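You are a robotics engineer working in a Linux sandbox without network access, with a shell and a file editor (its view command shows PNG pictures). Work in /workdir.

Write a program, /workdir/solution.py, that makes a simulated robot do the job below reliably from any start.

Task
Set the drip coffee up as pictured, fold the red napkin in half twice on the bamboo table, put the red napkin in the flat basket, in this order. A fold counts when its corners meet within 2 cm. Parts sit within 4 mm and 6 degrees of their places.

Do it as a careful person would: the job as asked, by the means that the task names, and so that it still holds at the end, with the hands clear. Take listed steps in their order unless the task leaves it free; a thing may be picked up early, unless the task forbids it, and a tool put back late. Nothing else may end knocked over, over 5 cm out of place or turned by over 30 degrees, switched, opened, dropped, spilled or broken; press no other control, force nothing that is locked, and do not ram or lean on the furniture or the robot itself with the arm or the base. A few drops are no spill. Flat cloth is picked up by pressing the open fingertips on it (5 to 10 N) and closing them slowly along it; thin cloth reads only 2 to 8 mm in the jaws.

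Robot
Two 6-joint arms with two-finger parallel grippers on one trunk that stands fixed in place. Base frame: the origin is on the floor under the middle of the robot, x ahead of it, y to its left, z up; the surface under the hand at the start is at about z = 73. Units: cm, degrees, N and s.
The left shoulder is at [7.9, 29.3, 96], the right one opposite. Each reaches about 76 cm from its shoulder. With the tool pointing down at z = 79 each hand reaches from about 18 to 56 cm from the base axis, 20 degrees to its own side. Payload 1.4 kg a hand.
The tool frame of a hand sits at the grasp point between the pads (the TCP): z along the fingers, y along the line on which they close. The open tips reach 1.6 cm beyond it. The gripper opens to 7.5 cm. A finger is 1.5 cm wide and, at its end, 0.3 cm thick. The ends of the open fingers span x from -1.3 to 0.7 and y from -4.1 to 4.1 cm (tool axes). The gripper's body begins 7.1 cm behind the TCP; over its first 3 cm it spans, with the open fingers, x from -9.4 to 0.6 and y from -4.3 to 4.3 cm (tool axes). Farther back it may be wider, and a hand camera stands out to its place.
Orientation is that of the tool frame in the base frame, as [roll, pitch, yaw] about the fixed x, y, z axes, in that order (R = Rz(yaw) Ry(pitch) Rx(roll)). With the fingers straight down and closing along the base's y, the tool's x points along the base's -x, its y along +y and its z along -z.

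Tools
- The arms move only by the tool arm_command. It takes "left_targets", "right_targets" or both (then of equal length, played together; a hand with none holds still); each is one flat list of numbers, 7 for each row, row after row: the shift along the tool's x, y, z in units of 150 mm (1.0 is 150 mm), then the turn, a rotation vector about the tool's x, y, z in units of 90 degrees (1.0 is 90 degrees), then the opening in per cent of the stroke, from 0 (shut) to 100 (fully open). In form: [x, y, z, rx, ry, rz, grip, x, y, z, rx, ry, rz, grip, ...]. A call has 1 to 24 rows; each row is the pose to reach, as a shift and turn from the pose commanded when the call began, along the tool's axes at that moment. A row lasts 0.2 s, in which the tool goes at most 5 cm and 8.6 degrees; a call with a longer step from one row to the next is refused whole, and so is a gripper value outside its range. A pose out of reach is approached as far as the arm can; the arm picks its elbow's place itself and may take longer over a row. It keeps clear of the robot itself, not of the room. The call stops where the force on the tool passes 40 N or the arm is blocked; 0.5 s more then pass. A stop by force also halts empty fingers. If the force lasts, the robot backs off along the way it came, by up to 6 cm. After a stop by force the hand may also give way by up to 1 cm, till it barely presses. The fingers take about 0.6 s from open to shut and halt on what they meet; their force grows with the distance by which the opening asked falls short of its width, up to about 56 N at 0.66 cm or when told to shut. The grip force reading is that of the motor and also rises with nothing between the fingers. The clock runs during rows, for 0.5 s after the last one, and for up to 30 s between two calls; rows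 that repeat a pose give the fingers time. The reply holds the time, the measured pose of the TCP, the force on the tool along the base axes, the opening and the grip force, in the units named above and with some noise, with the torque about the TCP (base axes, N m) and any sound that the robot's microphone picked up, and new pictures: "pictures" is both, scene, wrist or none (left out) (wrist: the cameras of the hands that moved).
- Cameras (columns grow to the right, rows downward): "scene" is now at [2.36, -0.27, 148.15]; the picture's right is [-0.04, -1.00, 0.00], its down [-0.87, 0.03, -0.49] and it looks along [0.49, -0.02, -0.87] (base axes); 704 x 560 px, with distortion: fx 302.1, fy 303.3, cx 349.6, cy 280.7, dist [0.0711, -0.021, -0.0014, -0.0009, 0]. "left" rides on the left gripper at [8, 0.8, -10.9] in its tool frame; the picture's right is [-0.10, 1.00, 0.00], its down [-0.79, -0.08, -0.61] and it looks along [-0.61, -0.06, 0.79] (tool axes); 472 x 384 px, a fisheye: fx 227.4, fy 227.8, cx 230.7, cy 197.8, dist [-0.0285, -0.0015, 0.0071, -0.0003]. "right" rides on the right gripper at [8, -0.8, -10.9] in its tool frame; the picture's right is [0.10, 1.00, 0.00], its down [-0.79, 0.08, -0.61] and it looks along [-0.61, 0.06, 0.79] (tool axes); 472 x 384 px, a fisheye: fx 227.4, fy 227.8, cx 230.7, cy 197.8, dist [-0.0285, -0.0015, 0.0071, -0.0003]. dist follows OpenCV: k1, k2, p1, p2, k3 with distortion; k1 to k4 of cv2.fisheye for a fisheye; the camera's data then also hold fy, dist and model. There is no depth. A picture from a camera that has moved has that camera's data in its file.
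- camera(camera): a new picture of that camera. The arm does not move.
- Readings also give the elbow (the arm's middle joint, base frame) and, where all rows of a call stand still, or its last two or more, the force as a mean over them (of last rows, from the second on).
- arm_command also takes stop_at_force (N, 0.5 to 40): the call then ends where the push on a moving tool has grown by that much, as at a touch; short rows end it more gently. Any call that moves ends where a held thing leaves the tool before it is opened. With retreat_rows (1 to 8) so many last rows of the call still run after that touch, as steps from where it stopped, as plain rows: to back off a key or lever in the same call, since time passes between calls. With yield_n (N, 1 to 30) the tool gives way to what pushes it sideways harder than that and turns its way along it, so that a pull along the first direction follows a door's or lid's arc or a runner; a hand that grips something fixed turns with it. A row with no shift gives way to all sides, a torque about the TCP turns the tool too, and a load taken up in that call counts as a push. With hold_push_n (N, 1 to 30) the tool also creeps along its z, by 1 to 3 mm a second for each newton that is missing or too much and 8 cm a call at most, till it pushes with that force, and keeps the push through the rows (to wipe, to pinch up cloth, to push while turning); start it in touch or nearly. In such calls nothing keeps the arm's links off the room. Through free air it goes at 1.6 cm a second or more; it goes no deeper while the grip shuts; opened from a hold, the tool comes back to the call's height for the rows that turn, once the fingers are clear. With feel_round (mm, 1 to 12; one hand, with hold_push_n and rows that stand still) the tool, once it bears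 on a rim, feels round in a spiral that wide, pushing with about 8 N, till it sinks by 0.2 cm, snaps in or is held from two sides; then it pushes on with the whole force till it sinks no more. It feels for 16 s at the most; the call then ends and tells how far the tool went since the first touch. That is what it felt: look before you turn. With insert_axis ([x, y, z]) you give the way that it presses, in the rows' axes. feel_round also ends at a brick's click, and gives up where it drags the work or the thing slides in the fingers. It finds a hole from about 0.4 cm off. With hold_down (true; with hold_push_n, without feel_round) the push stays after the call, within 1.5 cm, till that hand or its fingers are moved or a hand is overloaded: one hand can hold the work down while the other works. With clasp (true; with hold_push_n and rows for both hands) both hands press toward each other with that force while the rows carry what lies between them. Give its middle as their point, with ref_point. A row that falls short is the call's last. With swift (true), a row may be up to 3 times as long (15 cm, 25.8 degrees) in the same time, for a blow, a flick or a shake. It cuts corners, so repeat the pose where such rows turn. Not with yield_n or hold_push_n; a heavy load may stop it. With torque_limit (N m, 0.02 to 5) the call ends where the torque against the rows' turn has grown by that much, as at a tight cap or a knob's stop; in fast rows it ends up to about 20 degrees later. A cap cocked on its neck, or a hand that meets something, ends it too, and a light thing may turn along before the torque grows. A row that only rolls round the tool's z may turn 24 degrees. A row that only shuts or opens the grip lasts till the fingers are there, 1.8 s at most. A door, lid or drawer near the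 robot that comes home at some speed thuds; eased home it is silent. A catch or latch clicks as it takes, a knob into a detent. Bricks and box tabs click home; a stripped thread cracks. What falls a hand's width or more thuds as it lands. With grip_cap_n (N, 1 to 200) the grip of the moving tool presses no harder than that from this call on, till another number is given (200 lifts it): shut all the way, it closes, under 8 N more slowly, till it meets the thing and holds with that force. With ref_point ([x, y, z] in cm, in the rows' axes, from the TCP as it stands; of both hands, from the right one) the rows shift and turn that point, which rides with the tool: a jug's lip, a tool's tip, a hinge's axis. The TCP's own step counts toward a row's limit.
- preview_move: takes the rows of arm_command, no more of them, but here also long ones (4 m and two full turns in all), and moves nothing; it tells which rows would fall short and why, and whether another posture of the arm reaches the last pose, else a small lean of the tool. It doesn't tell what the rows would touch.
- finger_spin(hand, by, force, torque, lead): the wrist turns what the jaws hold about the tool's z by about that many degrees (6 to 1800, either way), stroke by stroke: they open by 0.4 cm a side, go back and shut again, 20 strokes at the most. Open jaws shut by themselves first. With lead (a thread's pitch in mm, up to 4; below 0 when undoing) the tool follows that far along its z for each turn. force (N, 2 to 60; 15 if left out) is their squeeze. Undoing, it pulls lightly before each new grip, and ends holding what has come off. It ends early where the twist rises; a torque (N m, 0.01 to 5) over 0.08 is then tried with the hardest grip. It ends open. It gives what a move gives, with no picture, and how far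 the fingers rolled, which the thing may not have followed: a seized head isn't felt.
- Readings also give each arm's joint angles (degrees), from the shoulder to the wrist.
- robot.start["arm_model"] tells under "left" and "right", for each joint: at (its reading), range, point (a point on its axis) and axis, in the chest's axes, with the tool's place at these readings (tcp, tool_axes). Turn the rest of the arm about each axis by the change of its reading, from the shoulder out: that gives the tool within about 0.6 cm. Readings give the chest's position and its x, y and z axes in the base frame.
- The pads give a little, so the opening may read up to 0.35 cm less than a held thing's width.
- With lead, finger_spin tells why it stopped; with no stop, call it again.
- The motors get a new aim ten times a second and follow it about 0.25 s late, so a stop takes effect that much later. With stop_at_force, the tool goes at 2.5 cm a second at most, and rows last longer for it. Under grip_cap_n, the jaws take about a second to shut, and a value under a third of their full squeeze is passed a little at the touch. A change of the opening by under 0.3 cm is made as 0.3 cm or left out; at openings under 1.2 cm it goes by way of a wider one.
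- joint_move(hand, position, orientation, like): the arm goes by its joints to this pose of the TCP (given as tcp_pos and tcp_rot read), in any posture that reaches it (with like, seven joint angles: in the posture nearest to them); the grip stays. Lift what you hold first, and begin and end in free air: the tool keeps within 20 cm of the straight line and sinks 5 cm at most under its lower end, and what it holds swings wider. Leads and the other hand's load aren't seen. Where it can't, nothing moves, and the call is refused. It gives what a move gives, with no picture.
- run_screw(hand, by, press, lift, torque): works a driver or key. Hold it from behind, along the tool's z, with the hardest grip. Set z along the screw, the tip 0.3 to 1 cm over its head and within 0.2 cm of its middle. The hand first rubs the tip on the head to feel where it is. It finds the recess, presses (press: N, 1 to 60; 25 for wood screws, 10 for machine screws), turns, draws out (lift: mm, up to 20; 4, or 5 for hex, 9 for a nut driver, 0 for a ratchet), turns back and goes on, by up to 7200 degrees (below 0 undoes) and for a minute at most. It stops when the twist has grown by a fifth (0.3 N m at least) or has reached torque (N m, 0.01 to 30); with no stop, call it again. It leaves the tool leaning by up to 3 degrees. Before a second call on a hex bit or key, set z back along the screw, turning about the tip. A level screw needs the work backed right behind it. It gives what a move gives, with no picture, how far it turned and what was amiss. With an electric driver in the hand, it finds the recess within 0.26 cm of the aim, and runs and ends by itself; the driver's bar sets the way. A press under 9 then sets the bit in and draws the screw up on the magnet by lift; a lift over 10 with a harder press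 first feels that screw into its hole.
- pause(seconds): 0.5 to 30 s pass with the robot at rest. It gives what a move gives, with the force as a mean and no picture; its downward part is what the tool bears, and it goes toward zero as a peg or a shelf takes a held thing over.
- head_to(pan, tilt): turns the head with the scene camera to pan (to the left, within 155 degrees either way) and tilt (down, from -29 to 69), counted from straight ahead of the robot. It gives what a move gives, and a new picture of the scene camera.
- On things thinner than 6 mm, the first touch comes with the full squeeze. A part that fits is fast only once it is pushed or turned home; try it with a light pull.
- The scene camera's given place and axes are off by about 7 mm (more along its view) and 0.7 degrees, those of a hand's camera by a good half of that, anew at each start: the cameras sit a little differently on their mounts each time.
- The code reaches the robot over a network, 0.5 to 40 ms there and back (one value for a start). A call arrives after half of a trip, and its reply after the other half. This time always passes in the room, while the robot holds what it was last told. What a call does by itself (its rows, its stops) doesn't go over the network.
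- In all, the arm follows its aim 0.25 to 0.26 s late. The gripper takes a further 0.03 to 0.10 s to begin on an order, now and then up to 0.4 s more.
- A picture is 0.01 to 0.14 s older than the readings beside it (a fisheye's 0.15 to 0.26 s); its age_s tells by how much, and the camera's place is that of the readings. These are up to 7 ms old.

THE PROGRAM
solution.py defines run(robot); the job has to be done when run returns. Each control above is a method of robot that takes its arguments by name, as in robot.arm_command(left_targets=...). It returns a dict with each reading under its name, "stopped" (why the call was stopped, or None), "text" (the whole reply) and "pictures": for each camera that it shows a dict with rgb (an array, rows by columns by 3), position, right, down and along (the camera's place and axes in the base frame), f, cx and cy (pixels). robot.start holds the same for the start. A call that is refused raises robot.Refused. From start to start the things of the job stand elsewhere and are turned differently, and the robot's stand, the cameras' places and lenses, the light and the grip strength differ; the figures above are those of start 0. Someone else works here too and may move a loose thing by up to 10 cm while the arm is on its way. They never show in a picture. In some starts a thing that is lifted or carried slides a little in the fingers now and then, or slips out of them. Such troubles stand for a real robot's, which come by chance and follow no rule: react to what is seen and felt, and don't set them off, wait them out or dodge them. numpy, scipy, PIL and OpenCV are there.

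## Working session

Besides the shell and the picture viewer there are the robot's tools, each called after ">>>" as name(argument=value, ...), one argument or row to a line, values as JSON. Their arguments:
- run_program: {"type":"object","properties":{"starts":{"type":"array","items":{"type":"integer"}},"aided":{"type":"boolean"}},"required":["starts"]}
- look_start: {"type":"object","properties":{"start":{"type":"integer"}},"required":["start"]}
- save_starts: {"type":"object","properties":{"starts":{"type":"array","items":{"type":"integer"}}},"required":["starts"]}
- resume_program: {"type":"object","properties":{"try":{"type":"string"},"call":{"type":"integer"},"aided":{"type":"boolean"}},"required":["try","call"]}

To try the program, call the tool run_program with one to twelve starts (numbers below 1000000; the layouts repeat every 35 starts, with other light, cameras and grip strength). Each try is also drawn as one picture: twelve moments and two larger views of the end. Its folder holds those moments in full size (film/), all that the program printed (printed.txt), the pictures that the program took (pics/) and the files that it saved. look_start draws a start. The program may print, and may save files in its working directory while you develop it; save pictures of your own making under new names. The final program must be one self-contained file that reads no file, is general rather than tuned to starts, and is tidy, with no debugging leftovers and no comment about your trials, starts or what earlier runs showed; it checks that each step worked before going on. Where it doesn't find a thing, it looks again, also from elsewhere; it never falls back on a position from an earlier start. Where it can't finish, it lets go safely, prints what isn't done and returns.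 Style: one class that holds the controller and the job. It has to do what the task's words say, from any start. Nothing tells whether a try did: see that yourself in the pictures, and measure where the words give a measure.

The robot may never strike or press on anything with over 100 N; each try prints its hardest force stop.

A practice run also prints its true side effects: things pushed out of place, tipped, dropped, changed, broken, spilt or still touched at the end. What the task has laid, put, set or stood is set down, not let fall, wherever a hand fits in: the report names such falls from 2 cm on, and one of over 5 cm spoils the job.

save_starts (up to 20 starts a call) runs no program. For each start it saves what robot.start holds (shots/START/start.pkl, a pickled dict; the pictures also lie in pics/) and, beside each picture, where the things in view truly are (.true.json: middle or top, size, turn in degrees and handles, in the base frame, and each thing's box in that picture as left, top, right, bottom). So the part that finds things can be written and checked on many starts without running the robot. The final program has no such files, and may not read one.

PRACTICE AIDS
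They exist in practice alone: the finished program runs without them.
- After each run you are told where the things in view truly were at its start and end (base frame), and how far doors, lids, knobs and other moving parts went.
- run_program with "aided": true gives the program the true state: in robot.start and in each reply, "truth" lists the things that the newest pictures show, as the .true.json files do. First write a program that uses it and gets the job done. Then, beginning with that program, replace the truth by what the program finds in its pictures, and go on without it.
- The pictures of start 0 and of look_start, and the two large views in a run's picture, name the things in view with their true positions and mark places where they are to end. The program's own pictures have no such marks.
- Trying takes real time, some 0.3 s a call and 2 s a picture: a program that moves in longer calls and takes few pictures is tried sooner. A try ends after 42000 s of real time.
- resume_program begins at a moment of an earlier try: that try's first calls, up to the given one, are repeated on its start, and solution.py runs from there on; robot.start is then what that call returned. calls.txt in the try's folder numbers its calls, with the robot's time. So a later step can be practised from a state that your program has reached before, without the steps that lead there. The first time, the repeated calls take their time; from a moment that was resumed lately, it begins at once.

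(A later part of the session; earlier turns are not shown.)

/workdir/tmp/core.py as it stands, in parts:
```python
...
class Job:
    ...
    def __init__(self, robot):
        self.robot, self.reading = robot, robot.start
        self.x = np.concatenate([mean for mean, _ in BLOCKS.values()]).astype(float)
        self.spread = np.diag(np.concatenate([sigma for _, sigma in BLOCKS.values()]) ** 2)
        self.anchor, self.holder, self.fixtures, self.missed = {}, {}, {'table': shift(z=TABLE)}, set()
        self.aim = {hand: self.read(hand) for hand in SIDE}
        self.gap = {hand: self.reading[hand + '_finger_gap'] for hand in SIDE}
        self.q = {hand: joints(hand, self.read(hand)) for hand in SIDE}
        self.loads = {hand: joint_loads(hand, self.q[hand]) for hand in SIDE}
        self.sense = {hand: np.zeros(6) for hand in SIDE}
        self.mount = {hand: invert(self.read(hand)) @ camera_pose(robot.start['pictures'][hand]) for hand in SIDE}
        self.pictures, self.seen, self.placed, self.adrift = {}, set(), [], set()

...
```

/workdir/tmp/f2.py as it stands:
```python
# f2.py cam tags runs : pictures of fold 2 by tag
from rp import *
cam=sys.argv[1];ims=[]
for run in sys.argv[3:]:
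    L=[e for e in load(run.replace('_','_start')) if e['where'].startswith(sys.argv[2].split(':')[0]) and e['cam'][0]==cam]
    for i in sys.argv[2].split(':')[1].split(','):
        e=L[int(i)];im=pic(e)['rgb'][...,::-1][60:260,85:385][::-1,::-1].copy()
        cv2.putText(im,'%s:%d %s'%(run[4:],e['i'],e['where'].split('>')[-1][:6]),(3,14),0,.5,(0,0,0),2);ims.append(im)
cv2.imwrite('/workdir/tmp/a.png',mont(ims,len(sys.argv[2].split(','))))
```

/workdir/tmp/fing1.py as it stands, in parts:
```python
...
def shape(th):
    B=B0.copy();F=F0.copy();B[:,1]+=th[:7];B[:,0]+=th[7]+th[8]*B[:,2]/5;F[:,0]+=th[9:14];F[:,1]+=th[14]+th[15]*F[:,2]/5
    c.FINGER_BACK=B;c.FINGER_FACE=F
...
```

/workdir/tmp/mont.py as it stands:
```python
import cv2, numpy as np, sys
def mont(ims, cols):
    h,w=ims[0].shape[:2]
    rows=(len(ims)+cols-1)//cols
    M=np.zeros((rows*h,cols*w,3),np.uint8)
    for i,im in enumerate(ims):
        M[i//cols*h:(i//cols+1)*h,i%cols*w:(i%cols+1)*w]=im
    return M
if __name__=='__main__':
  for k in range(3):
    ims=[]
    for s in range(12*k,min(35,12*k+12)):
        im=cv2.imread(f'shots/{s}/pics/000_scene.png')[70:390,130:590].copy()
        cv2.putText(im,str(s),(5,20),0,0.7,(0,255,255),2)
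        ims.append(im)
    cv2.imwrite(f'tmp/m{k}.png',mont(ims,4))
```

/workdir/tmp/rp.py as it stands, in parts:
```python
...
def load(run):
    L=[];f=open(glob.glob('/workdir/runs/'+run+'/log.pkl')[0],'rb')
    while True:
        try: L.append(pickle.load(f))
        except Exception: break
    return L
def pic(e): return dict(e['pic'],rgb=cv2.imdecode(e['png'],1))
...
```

```bash
cd /workdir/tmp && python3 sm.py 034 F1 opn F2 2>&1 | cut -c1-170; python3 f2.py l second:-19,-17,-14,-12,-10,-8,-7,-6 035_672 035_675 && python3 - <<'E'
import cv2
a=cv2.imread('/workdir/tmp/a.png');print(a.shape)
import numpy as np
h=a.shape[0]//2;w=a.shape[1]//2
cv2.imwrite('/workdir/tmp/a.png',np.vstack([a[:h,:w],a[:h,w:],a[h:,:w],a[h:,w:]]))
E
```

```text
612 {'low2': 5, 'over2': -1.2, 'thick': 0.25, 'coffee': 0, 'stop': 2} 
   F1 #30 a 10 0-3  0.4,-1.4, 0.9 | 1-2  1.3,-2.4, 0.1 
   opn#55 a 10 0-3  0.7,-1.0, 0.3 | 1-2  1.9,-0.9,-1.3 | 2-3 -1.8,-0.8, 2.2 MAX 3.2 xy 2.5
616 {'low2': 2.5, 'fore2': 1, 'over2': -0.4, 'coffee': 0, 'stop': 2} 
   F1 #30 a  7 0-3  0.7,-1.6, 0.3 | 1-2  1.8,-1.3, 0.1 
   opn#53 a 18 0-3  0.4,-0.2, 0.2 | 1-2  6.3,-2.4,-1.2 | 2-3 -4.9,-1.2, 3.3 MAX 6.8 xy 6.7
621 {'low2': 5, 'over2': -1.2, 'order2': [['right'], ['left']], 'coffee': 0, 'stop': 2} 
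   F1 #30 a  5 0-3  1.0,-1.6, 0.4 | 1-2  1.7,-0.9, 1.6 
   opn#57 a  6 0-3  1.0,-1.2, 0.0 | 1-2  0.7,-0.3,-0.1 | 2-3 -0.4,-1.0, 0.3 MAX 1.6 xy 1.6
628 {'thick': 0.25, 'fore2': 1, 'coffee': 0, 'stop': 2} 
   F1 #30 a  8 0-3 -0.3, 0.3, 0.2 | 1-2  0.7,-0.9, 0.2 
   opn#55 a 12 0-3 -0.2, 0.6, 0.1 | 1-2  2.3,-1.0, 1.3 | 2-3 -3.8, 1.4, 1.4 MAX 4.3 xy 4.0
631 {'coffee': 0, 'stop': 2} 
   F1 #30 a 13 0-3  0.2,-1.0, 0.5 | 1-2  1.3,-1.4, 0.3 
   opn#55 a 19 0-3 -0.0, 0.2, 0.2 | 1-2  2.0,-0.3,-1.5 | 2-3 -1.7,-0.9, 2.7 MAX 3.3 xy 2.0
636 {'low2': 5, 'over2': -1.2, 'coffee': 0, 'stop': 2} 
   F1 #30 a  6 0-3  1.9,-2.7, 0.6 | 1-2  3.1, 0.2, 0.0 
   opn#55 a -4 0-3  1.7,-1.2, 0.2 | 1-2 -5.9,-9.8,-1.0 | 2-3  0.8,-2.4, 1.1 MAX 13.2 xy 13.2
639 {'coffee': 0, 'stop': 2} 
   F1 #30 a  9 0-3 -1.3, 0.1, 0.5 | 1-2  0.2,-2.3, 0.2 
   opn#55 a 18 0-3 -1.2, 1.1, 0.0 | 1-2  2.8,-1.3,-0.8 | 2-3 -1.9, 0.2, 2.2 MAX 3.4 xy 3.1
642 {'order2': [['right'], ['left']], 'coffee': 0, 'stop': 2} 
   F1 #30 a 12 0-3 -0.6, 0.1, 1.0 | 1-2  0.3,-0.8, 0.1 
   opn#57 a 22 0-3 -0.3, 0.8, 0.2 | 1-2  3.5,-1.0,-1.8 | 2-3 -1.9,-0.3, 2.5 MAX 4.0 xy 3.6Traceback (most recent call last):
  File "/workdir/tmp/f2.py", line 7, in <module>
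    e=L[int(i)];im=pic(e)['rgb'][...,::-1][60:260,85:385][::-1,::-1].copy()
      ~^^^^^^^^
IndexError: list index out of range
```

View /workdir/tmp/a.png

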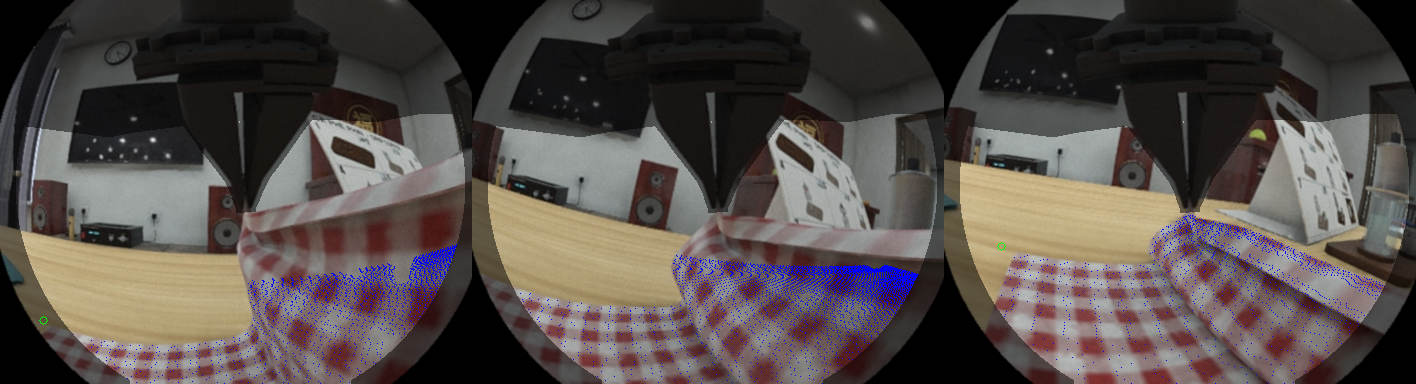

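```bash
cd /workdir/tmp && python3 f2.py l second:-11,-10,-9,-8,-7,-6,-4,-2 035_672 035_675 035_668 && python3 - <<'E'
import cv2
a=cv2.imread('/workdir/tmp/a.png');print(a.shape)
import numpy as np
h=a.shape[0]//3;w=a.shape[1]//2
cv2.imwrite('/workdir/tmp/a.png',np.vstack([a[i*h:(i+1)*h,j*w:(j+1)*w] for i in range(3) for j in range(2)]))
E
```

```text
(600, 2400, 3)
```

View /workdir/tmp/a.png

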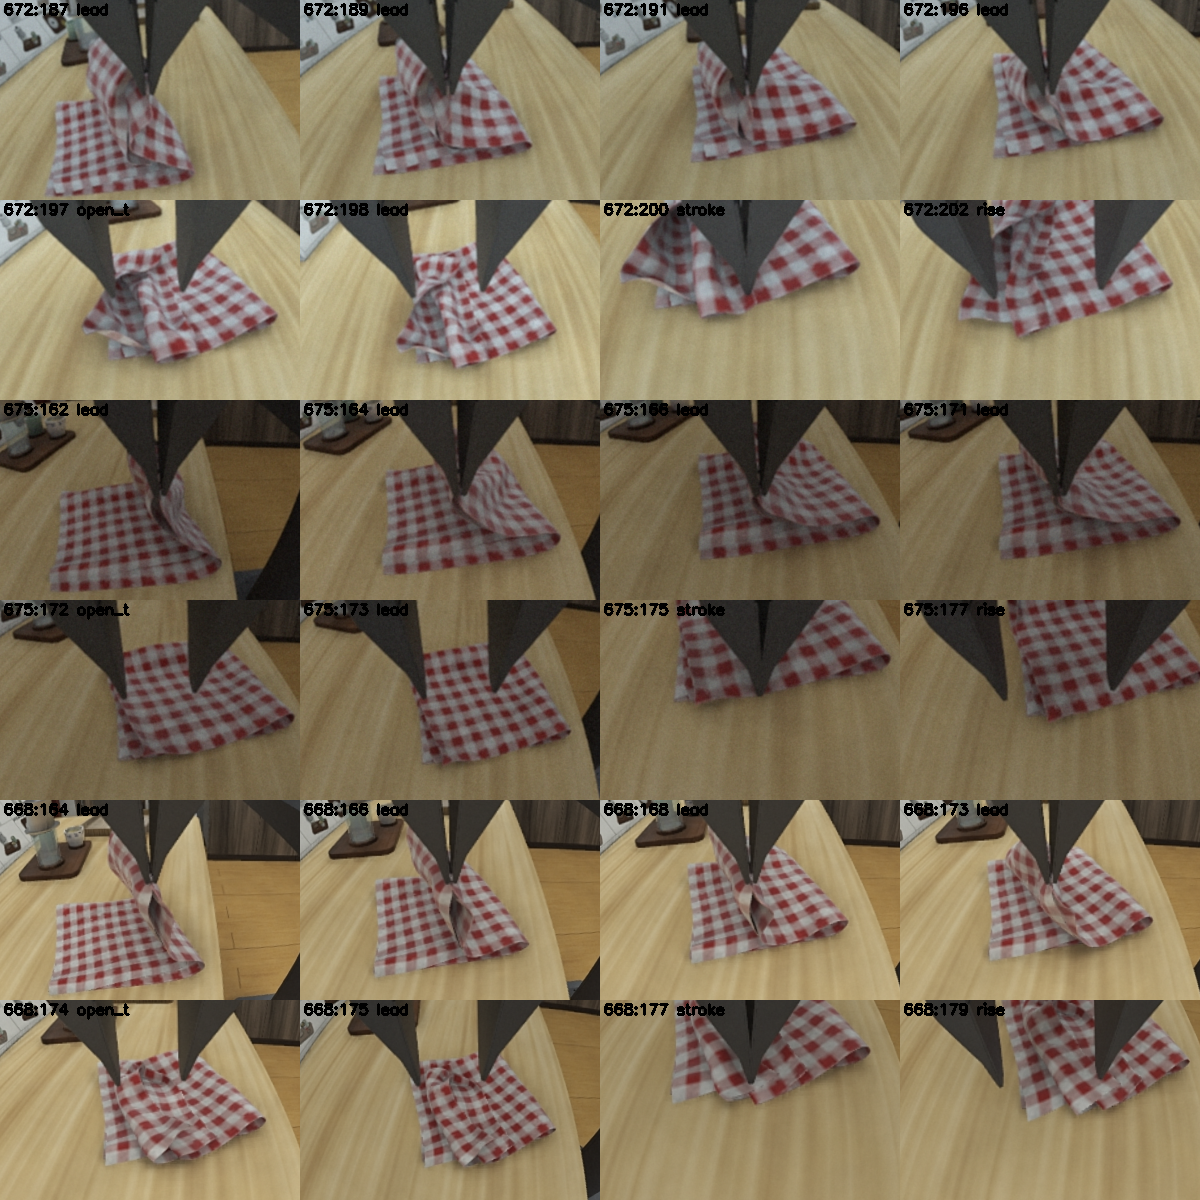

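```bash
cd /workdir/tmp && for r in 031 032 033; do python3 sm.py $r F1 opn smo 2>&1 | cut -c1-130; done; grep -o "low2=[0-9.]*\|over2=[-0-9.]*" ../runs/03[1234]*/solution.py 2>/dev/null | sort | uniq -c | head; ls ../runs/035_start672
```

```text
496 {} 
   F1 #34 a 11 0-3  1.0,-2.5, 0.1 | 1-2  2.3,-2.0, 0.0 
   opn#60 a 11 0-3 -0.2,-0.8, 0.1 | 1-2  1.4,-1.8,-0.8 | 2-3 -3.2, 0.9, 2.9 MAX 4.4 xy 3.4
   smo#63 a 14 0-3 -0.2,-0.7, 0.2 | 1-2 -0.4,-1.6, 0.4 | 2-3 -1.0, 0.9, 0.2 MAX 1.8 xy 1.8
499 {} 
   F1 #34 a  6 0-3  0.4, 0.2, 0.1 | 1-2  1.6,-2.2, 0.1 
   opn#61 a  5 0-3  1.4, 0.2, 0.1 | 1-2  0.1,-1.9,-1.3 | 2-3 -2.3, 0.4, 3.8 MAX 5.2 xy 3.9
   smo#64 a  9 0-3  1.4, 0.2, 0.0 | 1-2 -1.0, 0.2, 0.2 | 2-3  3.9,-3.8, 1.8 MAX 5.7 xy 5.4
502 {'deep2': 3.0, 'gap2': 5} 
   F1 #34 a 12 0-3  0.4,-2.1, 0.2 | 1-2  0.2,-1.4, 0.1 
   opn#60 a 12 0-3  0.2,-1.2, 0.1 | 1-2  0.5,-1.1, 0.0 | 2-3 -1.0, 0.8, 2.1 MAX 3.1 xy 2.3
   smo#63 a 14 0-3  0.2,-1.2, 0.1 | 1-2  0.5,-0.8, 0.8 | 2-3  0.0, 0.9, 0.2 MAX 2.1 xy 2.1
506 {'theta': 25} the arms did not get to where they were sent
   F1 #34 a 23 0-3  0.0,-4.9, 0.9 | 1-2  1.8,-5.0, 0.1 
   opn#61 a 22 0-3  0.2,-4.7, 0.1 | 1-2  1.3,-5.6, 0.3 | 2-3 -4.0, 0.1, 0.7 MAX 6.3 xy 6.3
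   smo#64 a 26 0-3  0.2,-4.6, 0.1 | 1-2 -2.1,-5.9, 0.6 | 2-3  0.9, 0.8, 0.5 MAX 6.3 xy 6.2
513 {'gap1': 5.2, 'deep1': 5.8} the fingers did not catch the napkin
   F1 #34 a  8 0-3 -0.5,-5.5, 0.1 | 1-2  1.0,-5.7, 0.1 
523 {'roll4': 1} 
   F1 #34 a  5 0-3 -0.7,-0.1, 0.2 | 1-2  1.6,-1.2, 0.1 
   opn#60 a  2 0-3  0.1, 0.2, 0.6 | 1-2  3.3,-5.2,-0.1 | 2-3  0.1,-0.1, 0.9 MAX 6.4 xy 6.4
   smo#63 a  3 0-3  0.3, 0.3, 0.1 | 1-2  2.9,-5.5,-0.1 | 2-3  0.5,-0.1, 0.1 MAX 6.6 xy 6.6
531 {'deep1': 5.1, 'gap1': 4.4, 'fore2': 0} 
   F1 #34 a 13 0-3  0.8,-2.0, 0.3 | 1-2  1.1,-0.6, 0.1 
   opn#61 a 12 0-3  0.6,-0.4, 0.1 | 1-2  0.4, 0.4,-0.3 | 2-3  0.2,-0.6, 0.4 MAX 0.8 xy 0.8
   smo#64 a 13 0-3  0.7,-0.4, 0.1 | 1-2  0.4, 0.4,-0.3 | 2-3  0.2,-0.6, 0.4 MAX 0.8 xy 0.8
537 {'force2': 4, 'roll4': 4} 
   F1 #34 a 12 0-3  0.8,-2.0, 0.2 | 1-2  0.7,-1.0, 0.1 
   opn#61 a 13 0-3  0.4,-1.0, 0.1 | 1-2  1.8,-1.1,-1.5 | 2-3 -1.1, 1.4, 1.5 MAX 3.2 xy 2.8
   smo#64 a 14 0-3  0.4,-1.0, 0.1 | 1-2  1.1,-1.2,-0.6 | 2-3 -0.4, 1.5, 0.6 MAX 2.7 xy 2.7
560 {}  steps farther than a row can; nothing moved
561 {'low1': 0.8} 
   F1 #114 a 14 0-3  0.5,-0.7, 0.5 | 1-2  0.9,-1.3, 0.1 
   opn#141 a 13 0-3 -0.3, 1.1, 0.4 | 1-2  8.2, 3.1, 2.3 | 2-3 -10.4,-4.4, 0.3 MAX 11.6 xy 11.6
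   smo#144 a 15 0-3 -0.4, 1.4, 0.0 | 1-2 10.0, 5.0, 1.7 | 2-3 -10.5,-4.3, 0.3 MAX 11.7 xy 11.7
563 {'comb1': 1.5, 'z3': 11} 
   F1 #122 a 17 0-3 -0.6, 1.4, 0.1 | 1-2  0.1, 0.4, 0.0 
   opn#149 a 28 0-3 -0.6, 2.1, 0.0 | 1-2  3.4,-0.5,-1.7 | 2-3 -2.2, 1.1, 1.9 MAX 3.8 xy 3.4
   smo#152 a 31 0-3 -0.5, 2.3, 0.0 | 1-2  2.1,-0.3,-0.9 | 2-3 -0.6, 1.4, 1.2 MAX 2.3 xy 2.3
566 {'z3': 19} 
   F1 #153 a  7 0-3  0.9,-0.1, 0.6 | 1-2  1.9, 1.1, 0.3 
   opn#180 a 14 0-3  1.0, 0.9, 0.0 | 1-2  1.8, 1.5,-0.9 | 2-3 -0.5,-0.8, 1.6 MAX 2.8 xy 2.4
   smo#183 a 15 0-3  1.0, 0.9, 0.0 | 1-2 -0.2, 1.7,-0.4 | 2-3  1.4,-1.0, 1.2 MAX 2.3 xy 1.9
569 {'low1': 0.8, 'z3': 11} the fingers did not catch the napkin
   F1 #120 a 10 0-3 -0.4,-0.3, 0.5 | 1-2  0.5,-1.4, 0.2 
572 {'comb1': 1.5} not found: press
579 {'low1': 1.2, 'z3': 19} 
   F1 #144 a 11 0-3  0.2,-1.2, 0.5 | 1-2  0.6,-1.1, 0.2 
   opn#171 a 16 0-3 -0.0, 1.4, 0.0 | 1-2  1.5, 0.5, 0.2 | 2-3 -7.1,-0.2, 1.4 MAX 7.4 xy 7.3
   smo#174 a 18 0-3 -0.0, 1.6, 0.0 | 1-2  4.4,-0.8, 2.6 | 2-3 -7.4,-0.0, 0.6 MAX 7.6 xy 7.5
581 {'low1': 1.2, 'follow': 0.25} 
   F1 #139 a  8 0-3 -0.0,-0.3, 0.7 | 1-2  0.8,-0.8, 0.2 
   opn#166 a 11 0-3 -0.7, 1.5, 0.0 | 1-2  3.1,-1.3, 1.2 | 2-3 -3.1, 1.5, 1.7 MAX 3.8 xy 3.4
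   smo#169 a 12 0-3 -0.8, 1.5, 0.0 | 1-2  4.1,-1.9, 0.0 | 2-3 -2.4, 1.8, 0.8 MAX 4.5 xy 4.5
586 {'low1': 0.8, 'comb1': 1.5} not found: press
594 {'z3': 11} 
   F1 #114 a 12 0-3 -0.5, 0.6, 0.5 | 1-2  0.5,-0.7, 0.2 
   opn#141 a 21 0-3 -0.6, 1.7, 0.0 | 1-2  1.7,-0.1,-0.6 | 2-3 -0.9, 0.9, 1.3 MAX 1.8 xy 1.8
   smo#144 a 22 0-3 -0.6, 1.9, 0.0 | 1-2  1.2,-0.2,-0.2 | 2-3 -0.4, 1.0, 0.5 MAX 2.0 xy 2.0
595 {} 
   F1 #153 a  9 0-3  0.6,-1.2, 0.9 | 1-2  1.2,-0.5, 0.3 
   opn#180 a 25 0-3  0.1, 1.5, 0.0 | 1-2  1.8, 1.6,-0.6 | 2-3 -0.1, 0.2, 0.6 MAX 2.5 xy 2.4
   smo#183 a 27 0-3  0.1, 1.7, 0.0 | 1-2  0.5, 3.0,-0.1 | 2-3  1.4,-1.0, 0.2 MAX 3.0 xy 3.0
596 {'low1': 3} 
   F1 #140 a  8 0-3 -0.6, 0.4, 0.1 | 1-2  0.8, 0.3, 0.0 
   opn#167 a 13 0-3 -0.4, 0.1, 0.0 | 1-2  0.6,-1.1, 1.8 | 2-3 -3.0, 0.7, 1.2 MAX 3.9 xy 3.1
   smo#170 a 13 0-3 -0.4,-0.2, 0.1 | 1-2  3.1,-0.4, 0.9 | 2-3 -3.3, 1.2, 0.0 MAX 3.5 xy 3.5
597 {'force5': 3} 
   F1 #127 a 12 0-3  0.6,-1.4, 0.7 | 1-2  1.7, 1.0, 0.1 
   opn#154 a 19 0-3  0.5,-0.1, 0.0 | 1-2  0.3, 0.2,-0.2 | 2-3 -0.7, 1.0, 0.3 MAX 1.6 xy 1.6
   smo#157 a 21 0-3  0.5,-0.1, 0.0 | 1-2  0.3, 0.3,-0.1 | 2-3 -0.7, 0.9, 0.1 MAX 1.6 xy 1.6
598 {'low1': 3, 'swivel': 0, 'inset3': 7.6} 
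   F1 #186 a 14 0-3  0.1, 0.4, 0.2 | 1-2  1.2,-0.3, 0.2 
   opn#213 a 18 0-3  0.0, 1.7, 0.0 | 1-2 12.0, 7.9,-1.1 | 2-3 -11.2,-6.3, 1.1 MAX 14.4 xy 14.4
   smo#216 a 21 0-3 -0.0, 1.6, 0.0 | 1-2 12.2, 8.3,-1.0 | 2-3 -11.2,-6.5, 1.1 MAX 14.8 xy 14.7
602 {} 
   F1 #168 a 18 0-3  0.2,-2.0, 0.2 | 1-2  1.4, 0.1, 0.5 
   opn#195 a 16 0-3  0.4,-1.1, 0.0 | 1-2  2.6, 3.6, 0.8 | 2-3 -7.9,-3.1, 1.1 MAX 8.6 xy 8.6
   smo#198 a 20 0-3  0.4,-1.0, 0.0 | 1-2  9.5, 4.6,-0.6 | 2-3 -7.3,-4.2, 0.8 MAX 10.6 xy 10.5
604 {'low1': 3, 'inset3': 2.5} 
   F1 #130 a  9 0-3  1.1,-1.8, 0.2 | 1-2  2.7, 0.5, 0.1 
   opn#157 a  9 0-3  1.7,-1.0, 0.1 | 1-2 -1.1, 1.9, 0.0 | 2-3 -1.6, 0.1, 1.4 MAX 5.5 xy 5.3
   smo#160 a 13 0-3  1.7,-0.4, 0.0 | 1-2 -1.5, 2.2, 0.1 | 2-3 -0.9, 0.1, 0.4 MAX 4.8 xy 4.8
605 {'swivel': 0, 'inset3': 3.5} 
   F1 #142 a  9 0-3  0.5,-0.4, 0.7 | 1-2  1.4,-0.3, 0.3 
   opn#169 a 11 0-3  0.6, 0.7, 0.0 | 1-2  0.3, 0.0,-0.6 | 2-3 -1.2, 0.1, 2.2 MAX 2.9 xy 1.9
   smo#172 a 12 0-3  0.7, 0.8, 0.0 | 1-2 -0.5, 0.5, 0.5 | 2-3  0.2, 0.3, 0.8 MAX 1.7 xy 1.0
607 {'low1': 3, 'force5': 8, 'inset3': 5} 
   F1 #138 a 10 0-3  0.0, 0.6, 0.4 | 1-2  0.8, 0.6, 0.0 
   opn#165 a 20 0-3  0.6, 1.3, 0.0 | 1-2 -1.7, 2.6, 0.8 | 2-3 -4.1,-3.2, 0.8 MAX 6.9 xy 6.7
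   smo#168 a 23 0-3  0.5, 1.5, 0.0 | 1-2  5.1, 3.5, 1.3 | 2-3 -3.5,-3.2, 0.6 MAX 6.3 xy 6.2
      1 ../runs/031_start496/solution.py:low2=1.4
      1 ../runs/031_start496/solution.py:over2=0
      1 ../runs/031_start499/solution.py:low2=1.4
      1 ../runs/031_start499/solution.py:over2=0
      1 ../runs/031_start502/solution.py:low2=1.4
      1 ../runs/031_start502/solution.py:over2=0
      1 ../runs/031_start506/solution.py:low2=1.4
      1 ../runs/031_start506/solution.py:over2=0
      1 ../runs/031_start513/solution.py:low2=1.4
      1 ../runs/031_start513/solution.py:over2=0
calls.txt
coffee.pkl
film
film.png
log.pkl
out.txt
pics
printed.txt
solution.py
```

```bash
cd /workdir/runs && ls -d 028* 029* 030* | tr '\n' ' '; f=$(ls -d 030* | head -1); awk '/def second_fold/,/def stow/' $f/solution.py | head -60; grep -h "^V=\|^VARS" $f/solution.py; cd ../tmp; for r in 029 030; do python3 sm.py $r F1 F2 END 2>&1 | cut -c1-130; done
```

```text
028_start327 028_start338 028_start348 028_start356 028_start362 028_start373 028_start383 029_start391 029_start397 029_start408 029_start418 029_start429 029_start432 029_start443 030_start426 030_start453 030_start461 030_start464 030_start467 030_start471 030_start478     def second_fold(self):
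        """Lifts the strip's near end over to its far end, and smooths the pinched hem down."""
        def over(x, z, hands=SIDE):
            return {hand: (carry(ends[hand], [held[hand][0] - x, -held[hand][1] + SIDE[hand] * V['out2'][hand == 'right'], z]),
                           heading(start[:2, 0]) + 90 * facings[hand]) for hand in hands}

        self.survey()
        self.find_napkin()
        facings, held, busy = {'left': -1, 'right': 1}, {}, {}
        start, frames = self.near_corners()
        for hand, inset in zip(SIDE, V['inset2']):
            held |= self.pinch({hand: frames[hand]}, {hand: 5}, facings, V['gap2'], {hand: (V['deep2'], SIDE[hand] * inset)}, 0.5, busy)
            busy = {hand: (np.append(carry(self.tool(hand), TIPS)[:2], TABLE + V['wait2']), heading(start[:2, 0]) + 90 * facings[hand])}
        back = max(self.corners[2:, 0].mean() - max(V['far'], self.edge + 18), 0)
        ends = {hand: flat_frame(corner - back * start[:3, 0], heading(start[:2, 0]) + 180) for hand, corner in zip(SIDE, self.corners[:1:-1])}
        self.lead(over(-20.5, 6), over(-17.5, 10), over(-11, 11), speed=1.5, look=True)
        doubts = dict.fromkeys(SIDE, 7)
        for x, z in ((-6, 8), (-2.5, 4), (V['over2'], V['low2'] + 0.5)):
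            self.track(ends, doubts, -1)
            self.lead(over(x, z), speed=1.5, look=True)
        for hand in ('right', 'left'):
            self.align(self.lead(over(V['over2'], V['low2'], [hand]), speed=1.5, look=True))
            self.open_toward([hand], start[:3, 0], V['open2'])
            for x, z in V['comb'][hand == 'right']:
                self.lead(over(x + V['open2'] / 2, z, [hand]), speed=1.0, look=hand == 'left')
            if V['iron2'] and hand == 'left':
                self.play({hand: [(self.aim[hand], V['open2'])] * 8}, look=True, hold_push_n=5)
            self.withdraw(over(x + V['open2'] / 2, 7, [hand]))

    def withdraw(self, aims):
        """Takes hands up off the cloth, and then toward their own sides."""
        self.lead(aims, speed=2.0, look=True)
        self.lead({hand: (spot + [0.3 * (35 - spot[0]), -13 * SIDE[hand], 8], 0.6 * yaw) for hand, (spot, yaw) in aims.items()})

    def stow(self):
VARS={426:dict(),467:dict(comb=(TWO,R),iron2=0),478:dict(comb=(((4.5,.9),),R),iron2=0),453:dict(deep2=3.0,gap2=5),464:dict(),471:dict(comb=(TWO,R),iron2=0,deep2=3.0,gap2=5),461:dict(comb=(((2.8,.8),),R),inset2=(1.8,1.3),deep2=3.2)}
V=dict(levels=5,force=8,share=.2,theta=10,roll=4,gap1=5,deep1=3.5,inset1=(1.6,1.2),wait2=2.5,iron2=1,comb=(((2.4,1.1),),((2.5,1.5),)),bias1=((-1,0),(-1.3,-.6)),out2=(.2,.5),low1=.8,open1=3,gap2=5.4,deep2=3.4,inset2=(1.3,1.3),far=50,carry='side',off3=0,endx=-5,z3=6,over2=-.3,low2=1.2,open2=4,wipe=2.8,skim=1.1,deep3=4.2,gap3=5.6,coffee=0,stop=2)
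391 {} 
   F1 #30 a  9 0-3  0.8,-0.8, 0.1 | 1-2  1.6, 1.1, 0.2 
   END#59 a 11 0-3 -1.0, 3.2, 0.0 | 1-2  1.1, 1.9,-0.6 | 2-3 -2.1, 1.3, 1.1 MAX 3.4 xy 3.4
397 {'wipe': 3.6, 'skim': 0.8} 
   F1 #30 a 10 0-3 -0.3, 0.5, 0.5 | 1-2  0.4, 0.4, 0.1 
   END#59 a 16 0-3 -0.3, 1.0, 0.0 | 1-2  0.6, 2.8,-1.2 | 2-3 -0.1,-1.1, 1.6 MAX 3.1 xy 2.9
408 {'inset2': (1.4, 3.5)} the arm did not get to where it was sent
   F1 #30 a 14 0-3 -0.8, 0.0, 0.1 | 1-2  0.1, 1.1, 0.0 
418 {'inset2': (0.7, 1.3), 'out2': (0.2, 1.2)} 
   F1 #30 a  8 0-3 -0.0, 0.4, 0.0 | 1-2  0.4, 1.1, 0.4 
   END#59 a 10 0-3 -1.0, 3.9, 0.0 | 1-2  2.9,-0.4,-1.3 | 2-3 -3.9, 1.8, 2.0 MAX 4.8 xy 4.3
429 {'deep2': 3.3, 'gap2': 5.4} not found: server, phin, lid, tea, press, pot, tumbler, 
432 {'deep1': 3.2, 'gap1': 5.2, 'open2': 2.5, 'wipe': 3} 
   F1 #30 a 11 0-3 -0.4, 0.1, 0.0 | 1-2  0.3, 0.9, 0.2 
   END#59 a 18 0-3 -1.4, 1.9, 0.0 | 1-2  1.8, 1.3,-0.4 | 2-3 -3.1, 0.3, 0.4 MAX 3.1 xy 3.1
443 {'inset1': (1.1, 0.8), 'low2': 2, 'skim': 1.4} the fingers did not catch the napkin
426 {} 
   F1 #30 a  8 0-3 -0.8,-0.9, 1.6 | 1-2  0.8,-1.1, 0.6 
   END#59 a  9 0-3  0.3, 0.7, 0.6 | 1-2  1.5,-0.9,-1.0 | 2-3 -1.2, 0.9, 1.4 MAX 2.0 xy 1.7
453 {'deep2': 3.0, 'gap2': 5} the arms did not get to where they were sent
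461 {'comb': (((2.8, 0.8),), ((2.5, 1.5),)), 'inset2': (1.8, 1.3), 'deep2': 3.2} 
   F1 #30 a  9 0-3  0.5,-2.1, 1.8 | 1-2  1.9,-0.3, 0.4 
   END#59 a -8 0-3  1.3,-1.0, 1.4 | 1-2  1.7, 0.4, 1.1 | 2-3 -3.7,-0.5, 2.1 MAX 5.0 xy 4.9
464 {} 
   F1 #30 a 10 0-3 -0.3,-1.5, 0.1 | 1-2  0.4,-0.5, 0.2 
   END#57 a 21 0-3 -0.1,-1.0, 0.1 | 1-2  0.6, 0.3, 0.2 | 2-3 -2.1, 2.2, 1.0 MAX 4.0 xy 3.9
467 {'comb': (((2, 1.5), (2, 3.5), (-0.3, 3.5), (-0.3, 1), (4.2, 1)), ((2.5, 1.5),)), 'iron2': the fingers did not catch the napki
   F1 #30 a  8 0-3 -0.4,-0.6, 0.1 | 1-2 -0.1,-1.2, 0.2 
471 {'comb': (((2, 1.5), (2, 3.5), (-0.3, 3.5), (-0.3, 1), (4.2, 1)), ((2.5, 1.5),)), 'iron2': 
   F1 #30 a  8 0-3 -0.1,-1.4, 0.1 | 1-2  0.8,-0.2, 0.2 
   END#61 a 32 0-3 -0.7, 3.5, 0.0 | 1-2  1.2, 1.0,-0.5 | 2-3  0.7, 2.2, 0.5 MAX 3.7 xy 3.7
478 {'comb': (((4.5, 0.9),), ((2.5, 1.5),)), 'iron2': 0} the fingers did not catch the napkin
   F1 #30 a 10 0-3 -0.2,-1.4, 0.2 | 1-2  0.3,-1.1, 0.4 
```

```bash
cd /workdir/tmp && cat > f9.py <<'E'
# f9.py cam runs : left wrist pictures round the release of fold 2
from rp import *
cam=sys.argv[1];ims=[];offs=[int(v) for v in sys.argv[2].split(',')]
for run in sys.argv[3:]:
    L=[e for e in load(run.replace('_','_start')) if e['where'].startswith('second') and e['cam'][0]==cam]
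    k=[i for i,e in enumerate(L) if 'open_t' in e['where']][0]
    for i in offs:
        e=L[min(k+i,len(L)-1)];im=pic(e)['rgb'][...,::-1][70:250,105:365][::-1,::-1].copy()
        im=np.clip(im*(170/np.quantile(im,.8)),0,255).astype('u1')
        cv2.putText(im,'%s:%d %s'%(run[4:],e['i'],e['where'].split('>')[-1][:6]),(3,14),0,.5,(0,0,255),1);ims.append(im)
cv2.imwrite('/workdir/tmp/a.png',mont(ims,len(offs)))
E
python3 f9.py l -1,0,1,2,3,5 032_579 032_581 033_596 034_616 034_628 031_499 033_605 031_531
```

```text
Traceback (most recent call last):
  File "/workdir/tmp/f9.py", line 6, in <module>
    k=[i for i,e in enumerate(L) if 'open_t' in e['where']][0]
      ~~~~~~~~~~~~~~~~~~~~~~~~~~~~~~~~~~~~~~~~~~~~~~~~~~~~~^^^
IndexError: list index out of range
```

View /workdir/tmp/a.png

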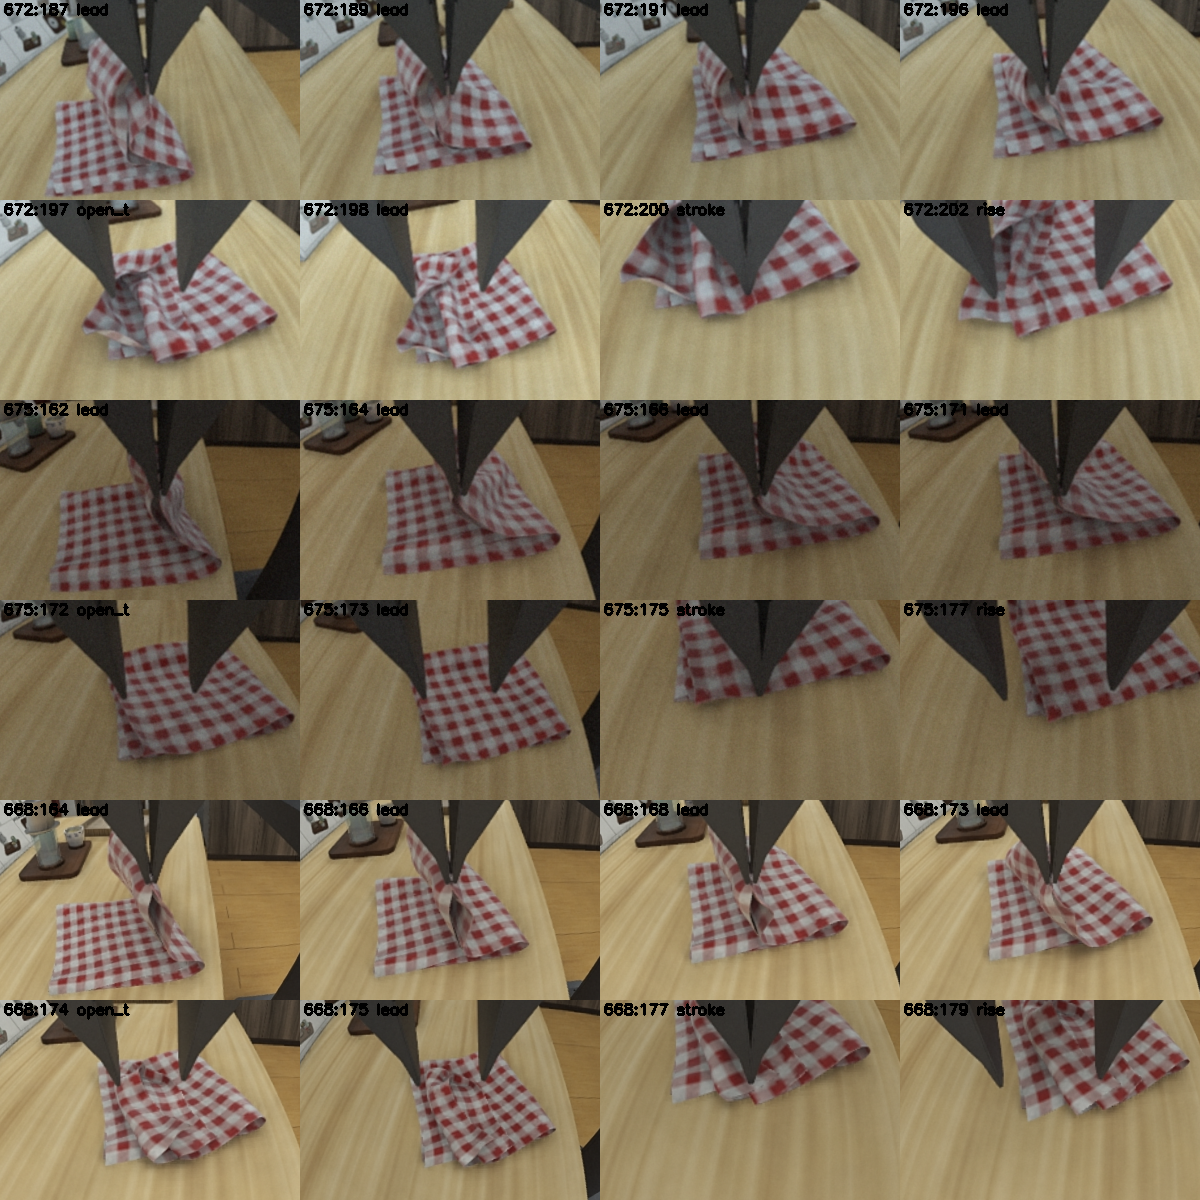

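```bash
cd /workdir/tmp && sed -i "s/k=\[i for i,e in enumerate(L) if 'open_t' in e\['where'\]\]\[0\]/k=[i for i,e in enumerate(L) if e['state']['gap'][e['cam']]>1 and i>6][0]/" f9.py && python3 f9.py l -1,0,1,2,3,5 032_579 032_581 033_596 034_616 034_628 031_499 033_605 031_531 && echo ok
```

```text
ok
```

View /workdir/tmp/a.png

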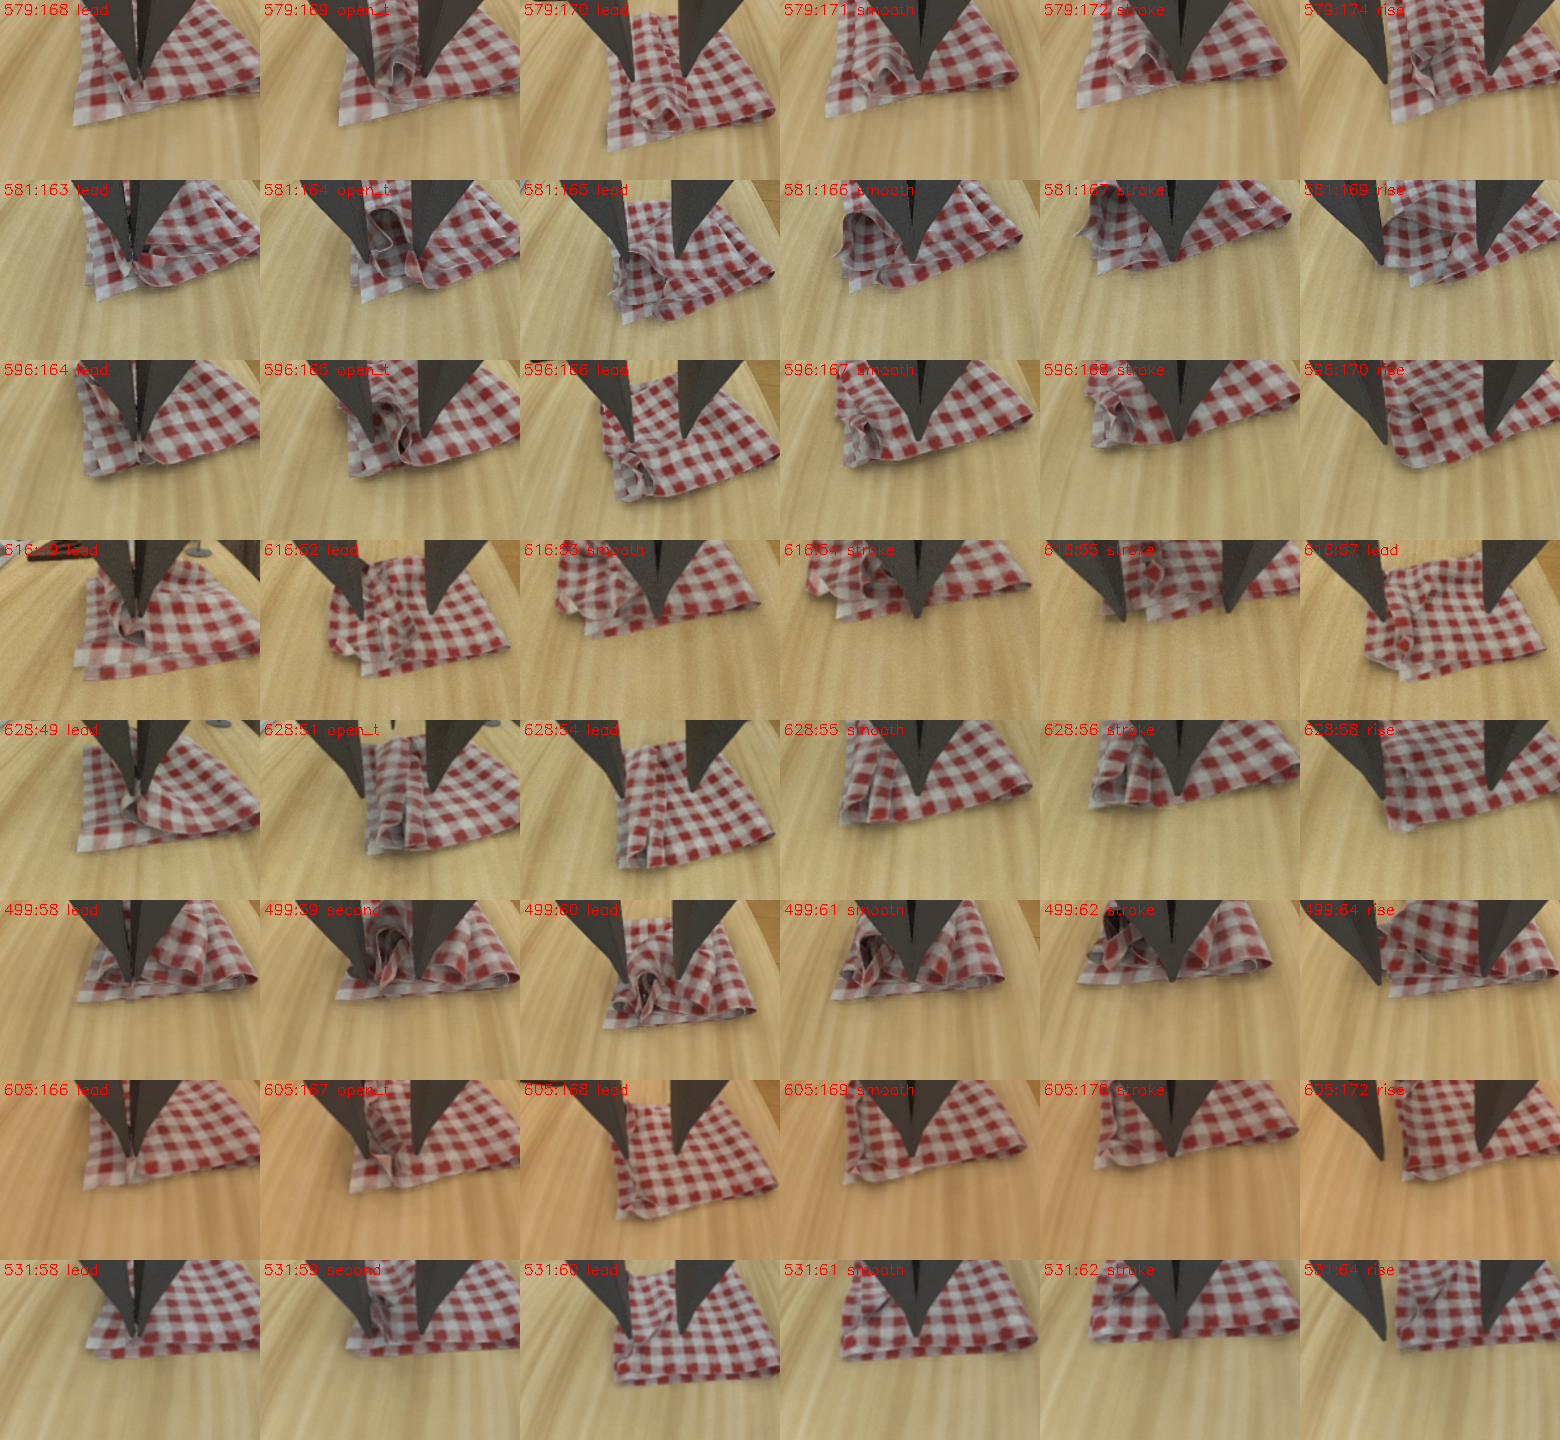

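```bash
cd /workdir/tmp && cat > f10.py <<'E'
# f10.py cam offs runs : wrist pictures round the pinch of fold 2 (0 = closed)
from rp import *
cam=sys.argv[1];ims=[];offs=[int(v) for v in sys.argv[2].split(',')]
for run in sys.argv[3:]:
    L=[e for e in load(run.replace('_','_start')) if e['where'].startswith('second') and e['cam'][0]==cam]
    k=[i for i,e in enumerate(L) if e['state']['gap'][e['cam']]<.5][0]
    for i in offs:
        e=L[min(k+i,len(L)-1)];im=cv2.resize(pic(e)['rgb'][...,::-1][115:225,160:300][::-1,::-1],None,fx=1.8,fy=1.8,interpolation=cv2.INTER_CUBIC)
        im=np.clip(im*(170/np.quantile(im,.8)),0,255).astype('u1')
        cv2.putText(im,'%s:%d %s g%.2f'%(run[4:],e['i'],e['where'].split('>')[-1][:6],e['state']['reading'][e['cam']+'_finger_gap']),(3,14),0,.5,(0,255,255),1);ims.append(im)
cv2.imwrite('/workdir/tmp/a.png',mont(ims,len(offs)*2))
E
python3 f10.py l -1,0,1 032_579 032_581 033_596 034_616 034_628 031_499 033_605 031_531 035_672 035_668 035_675 035_666 034_621 033_597 && echo ok
```

```text
ok
```

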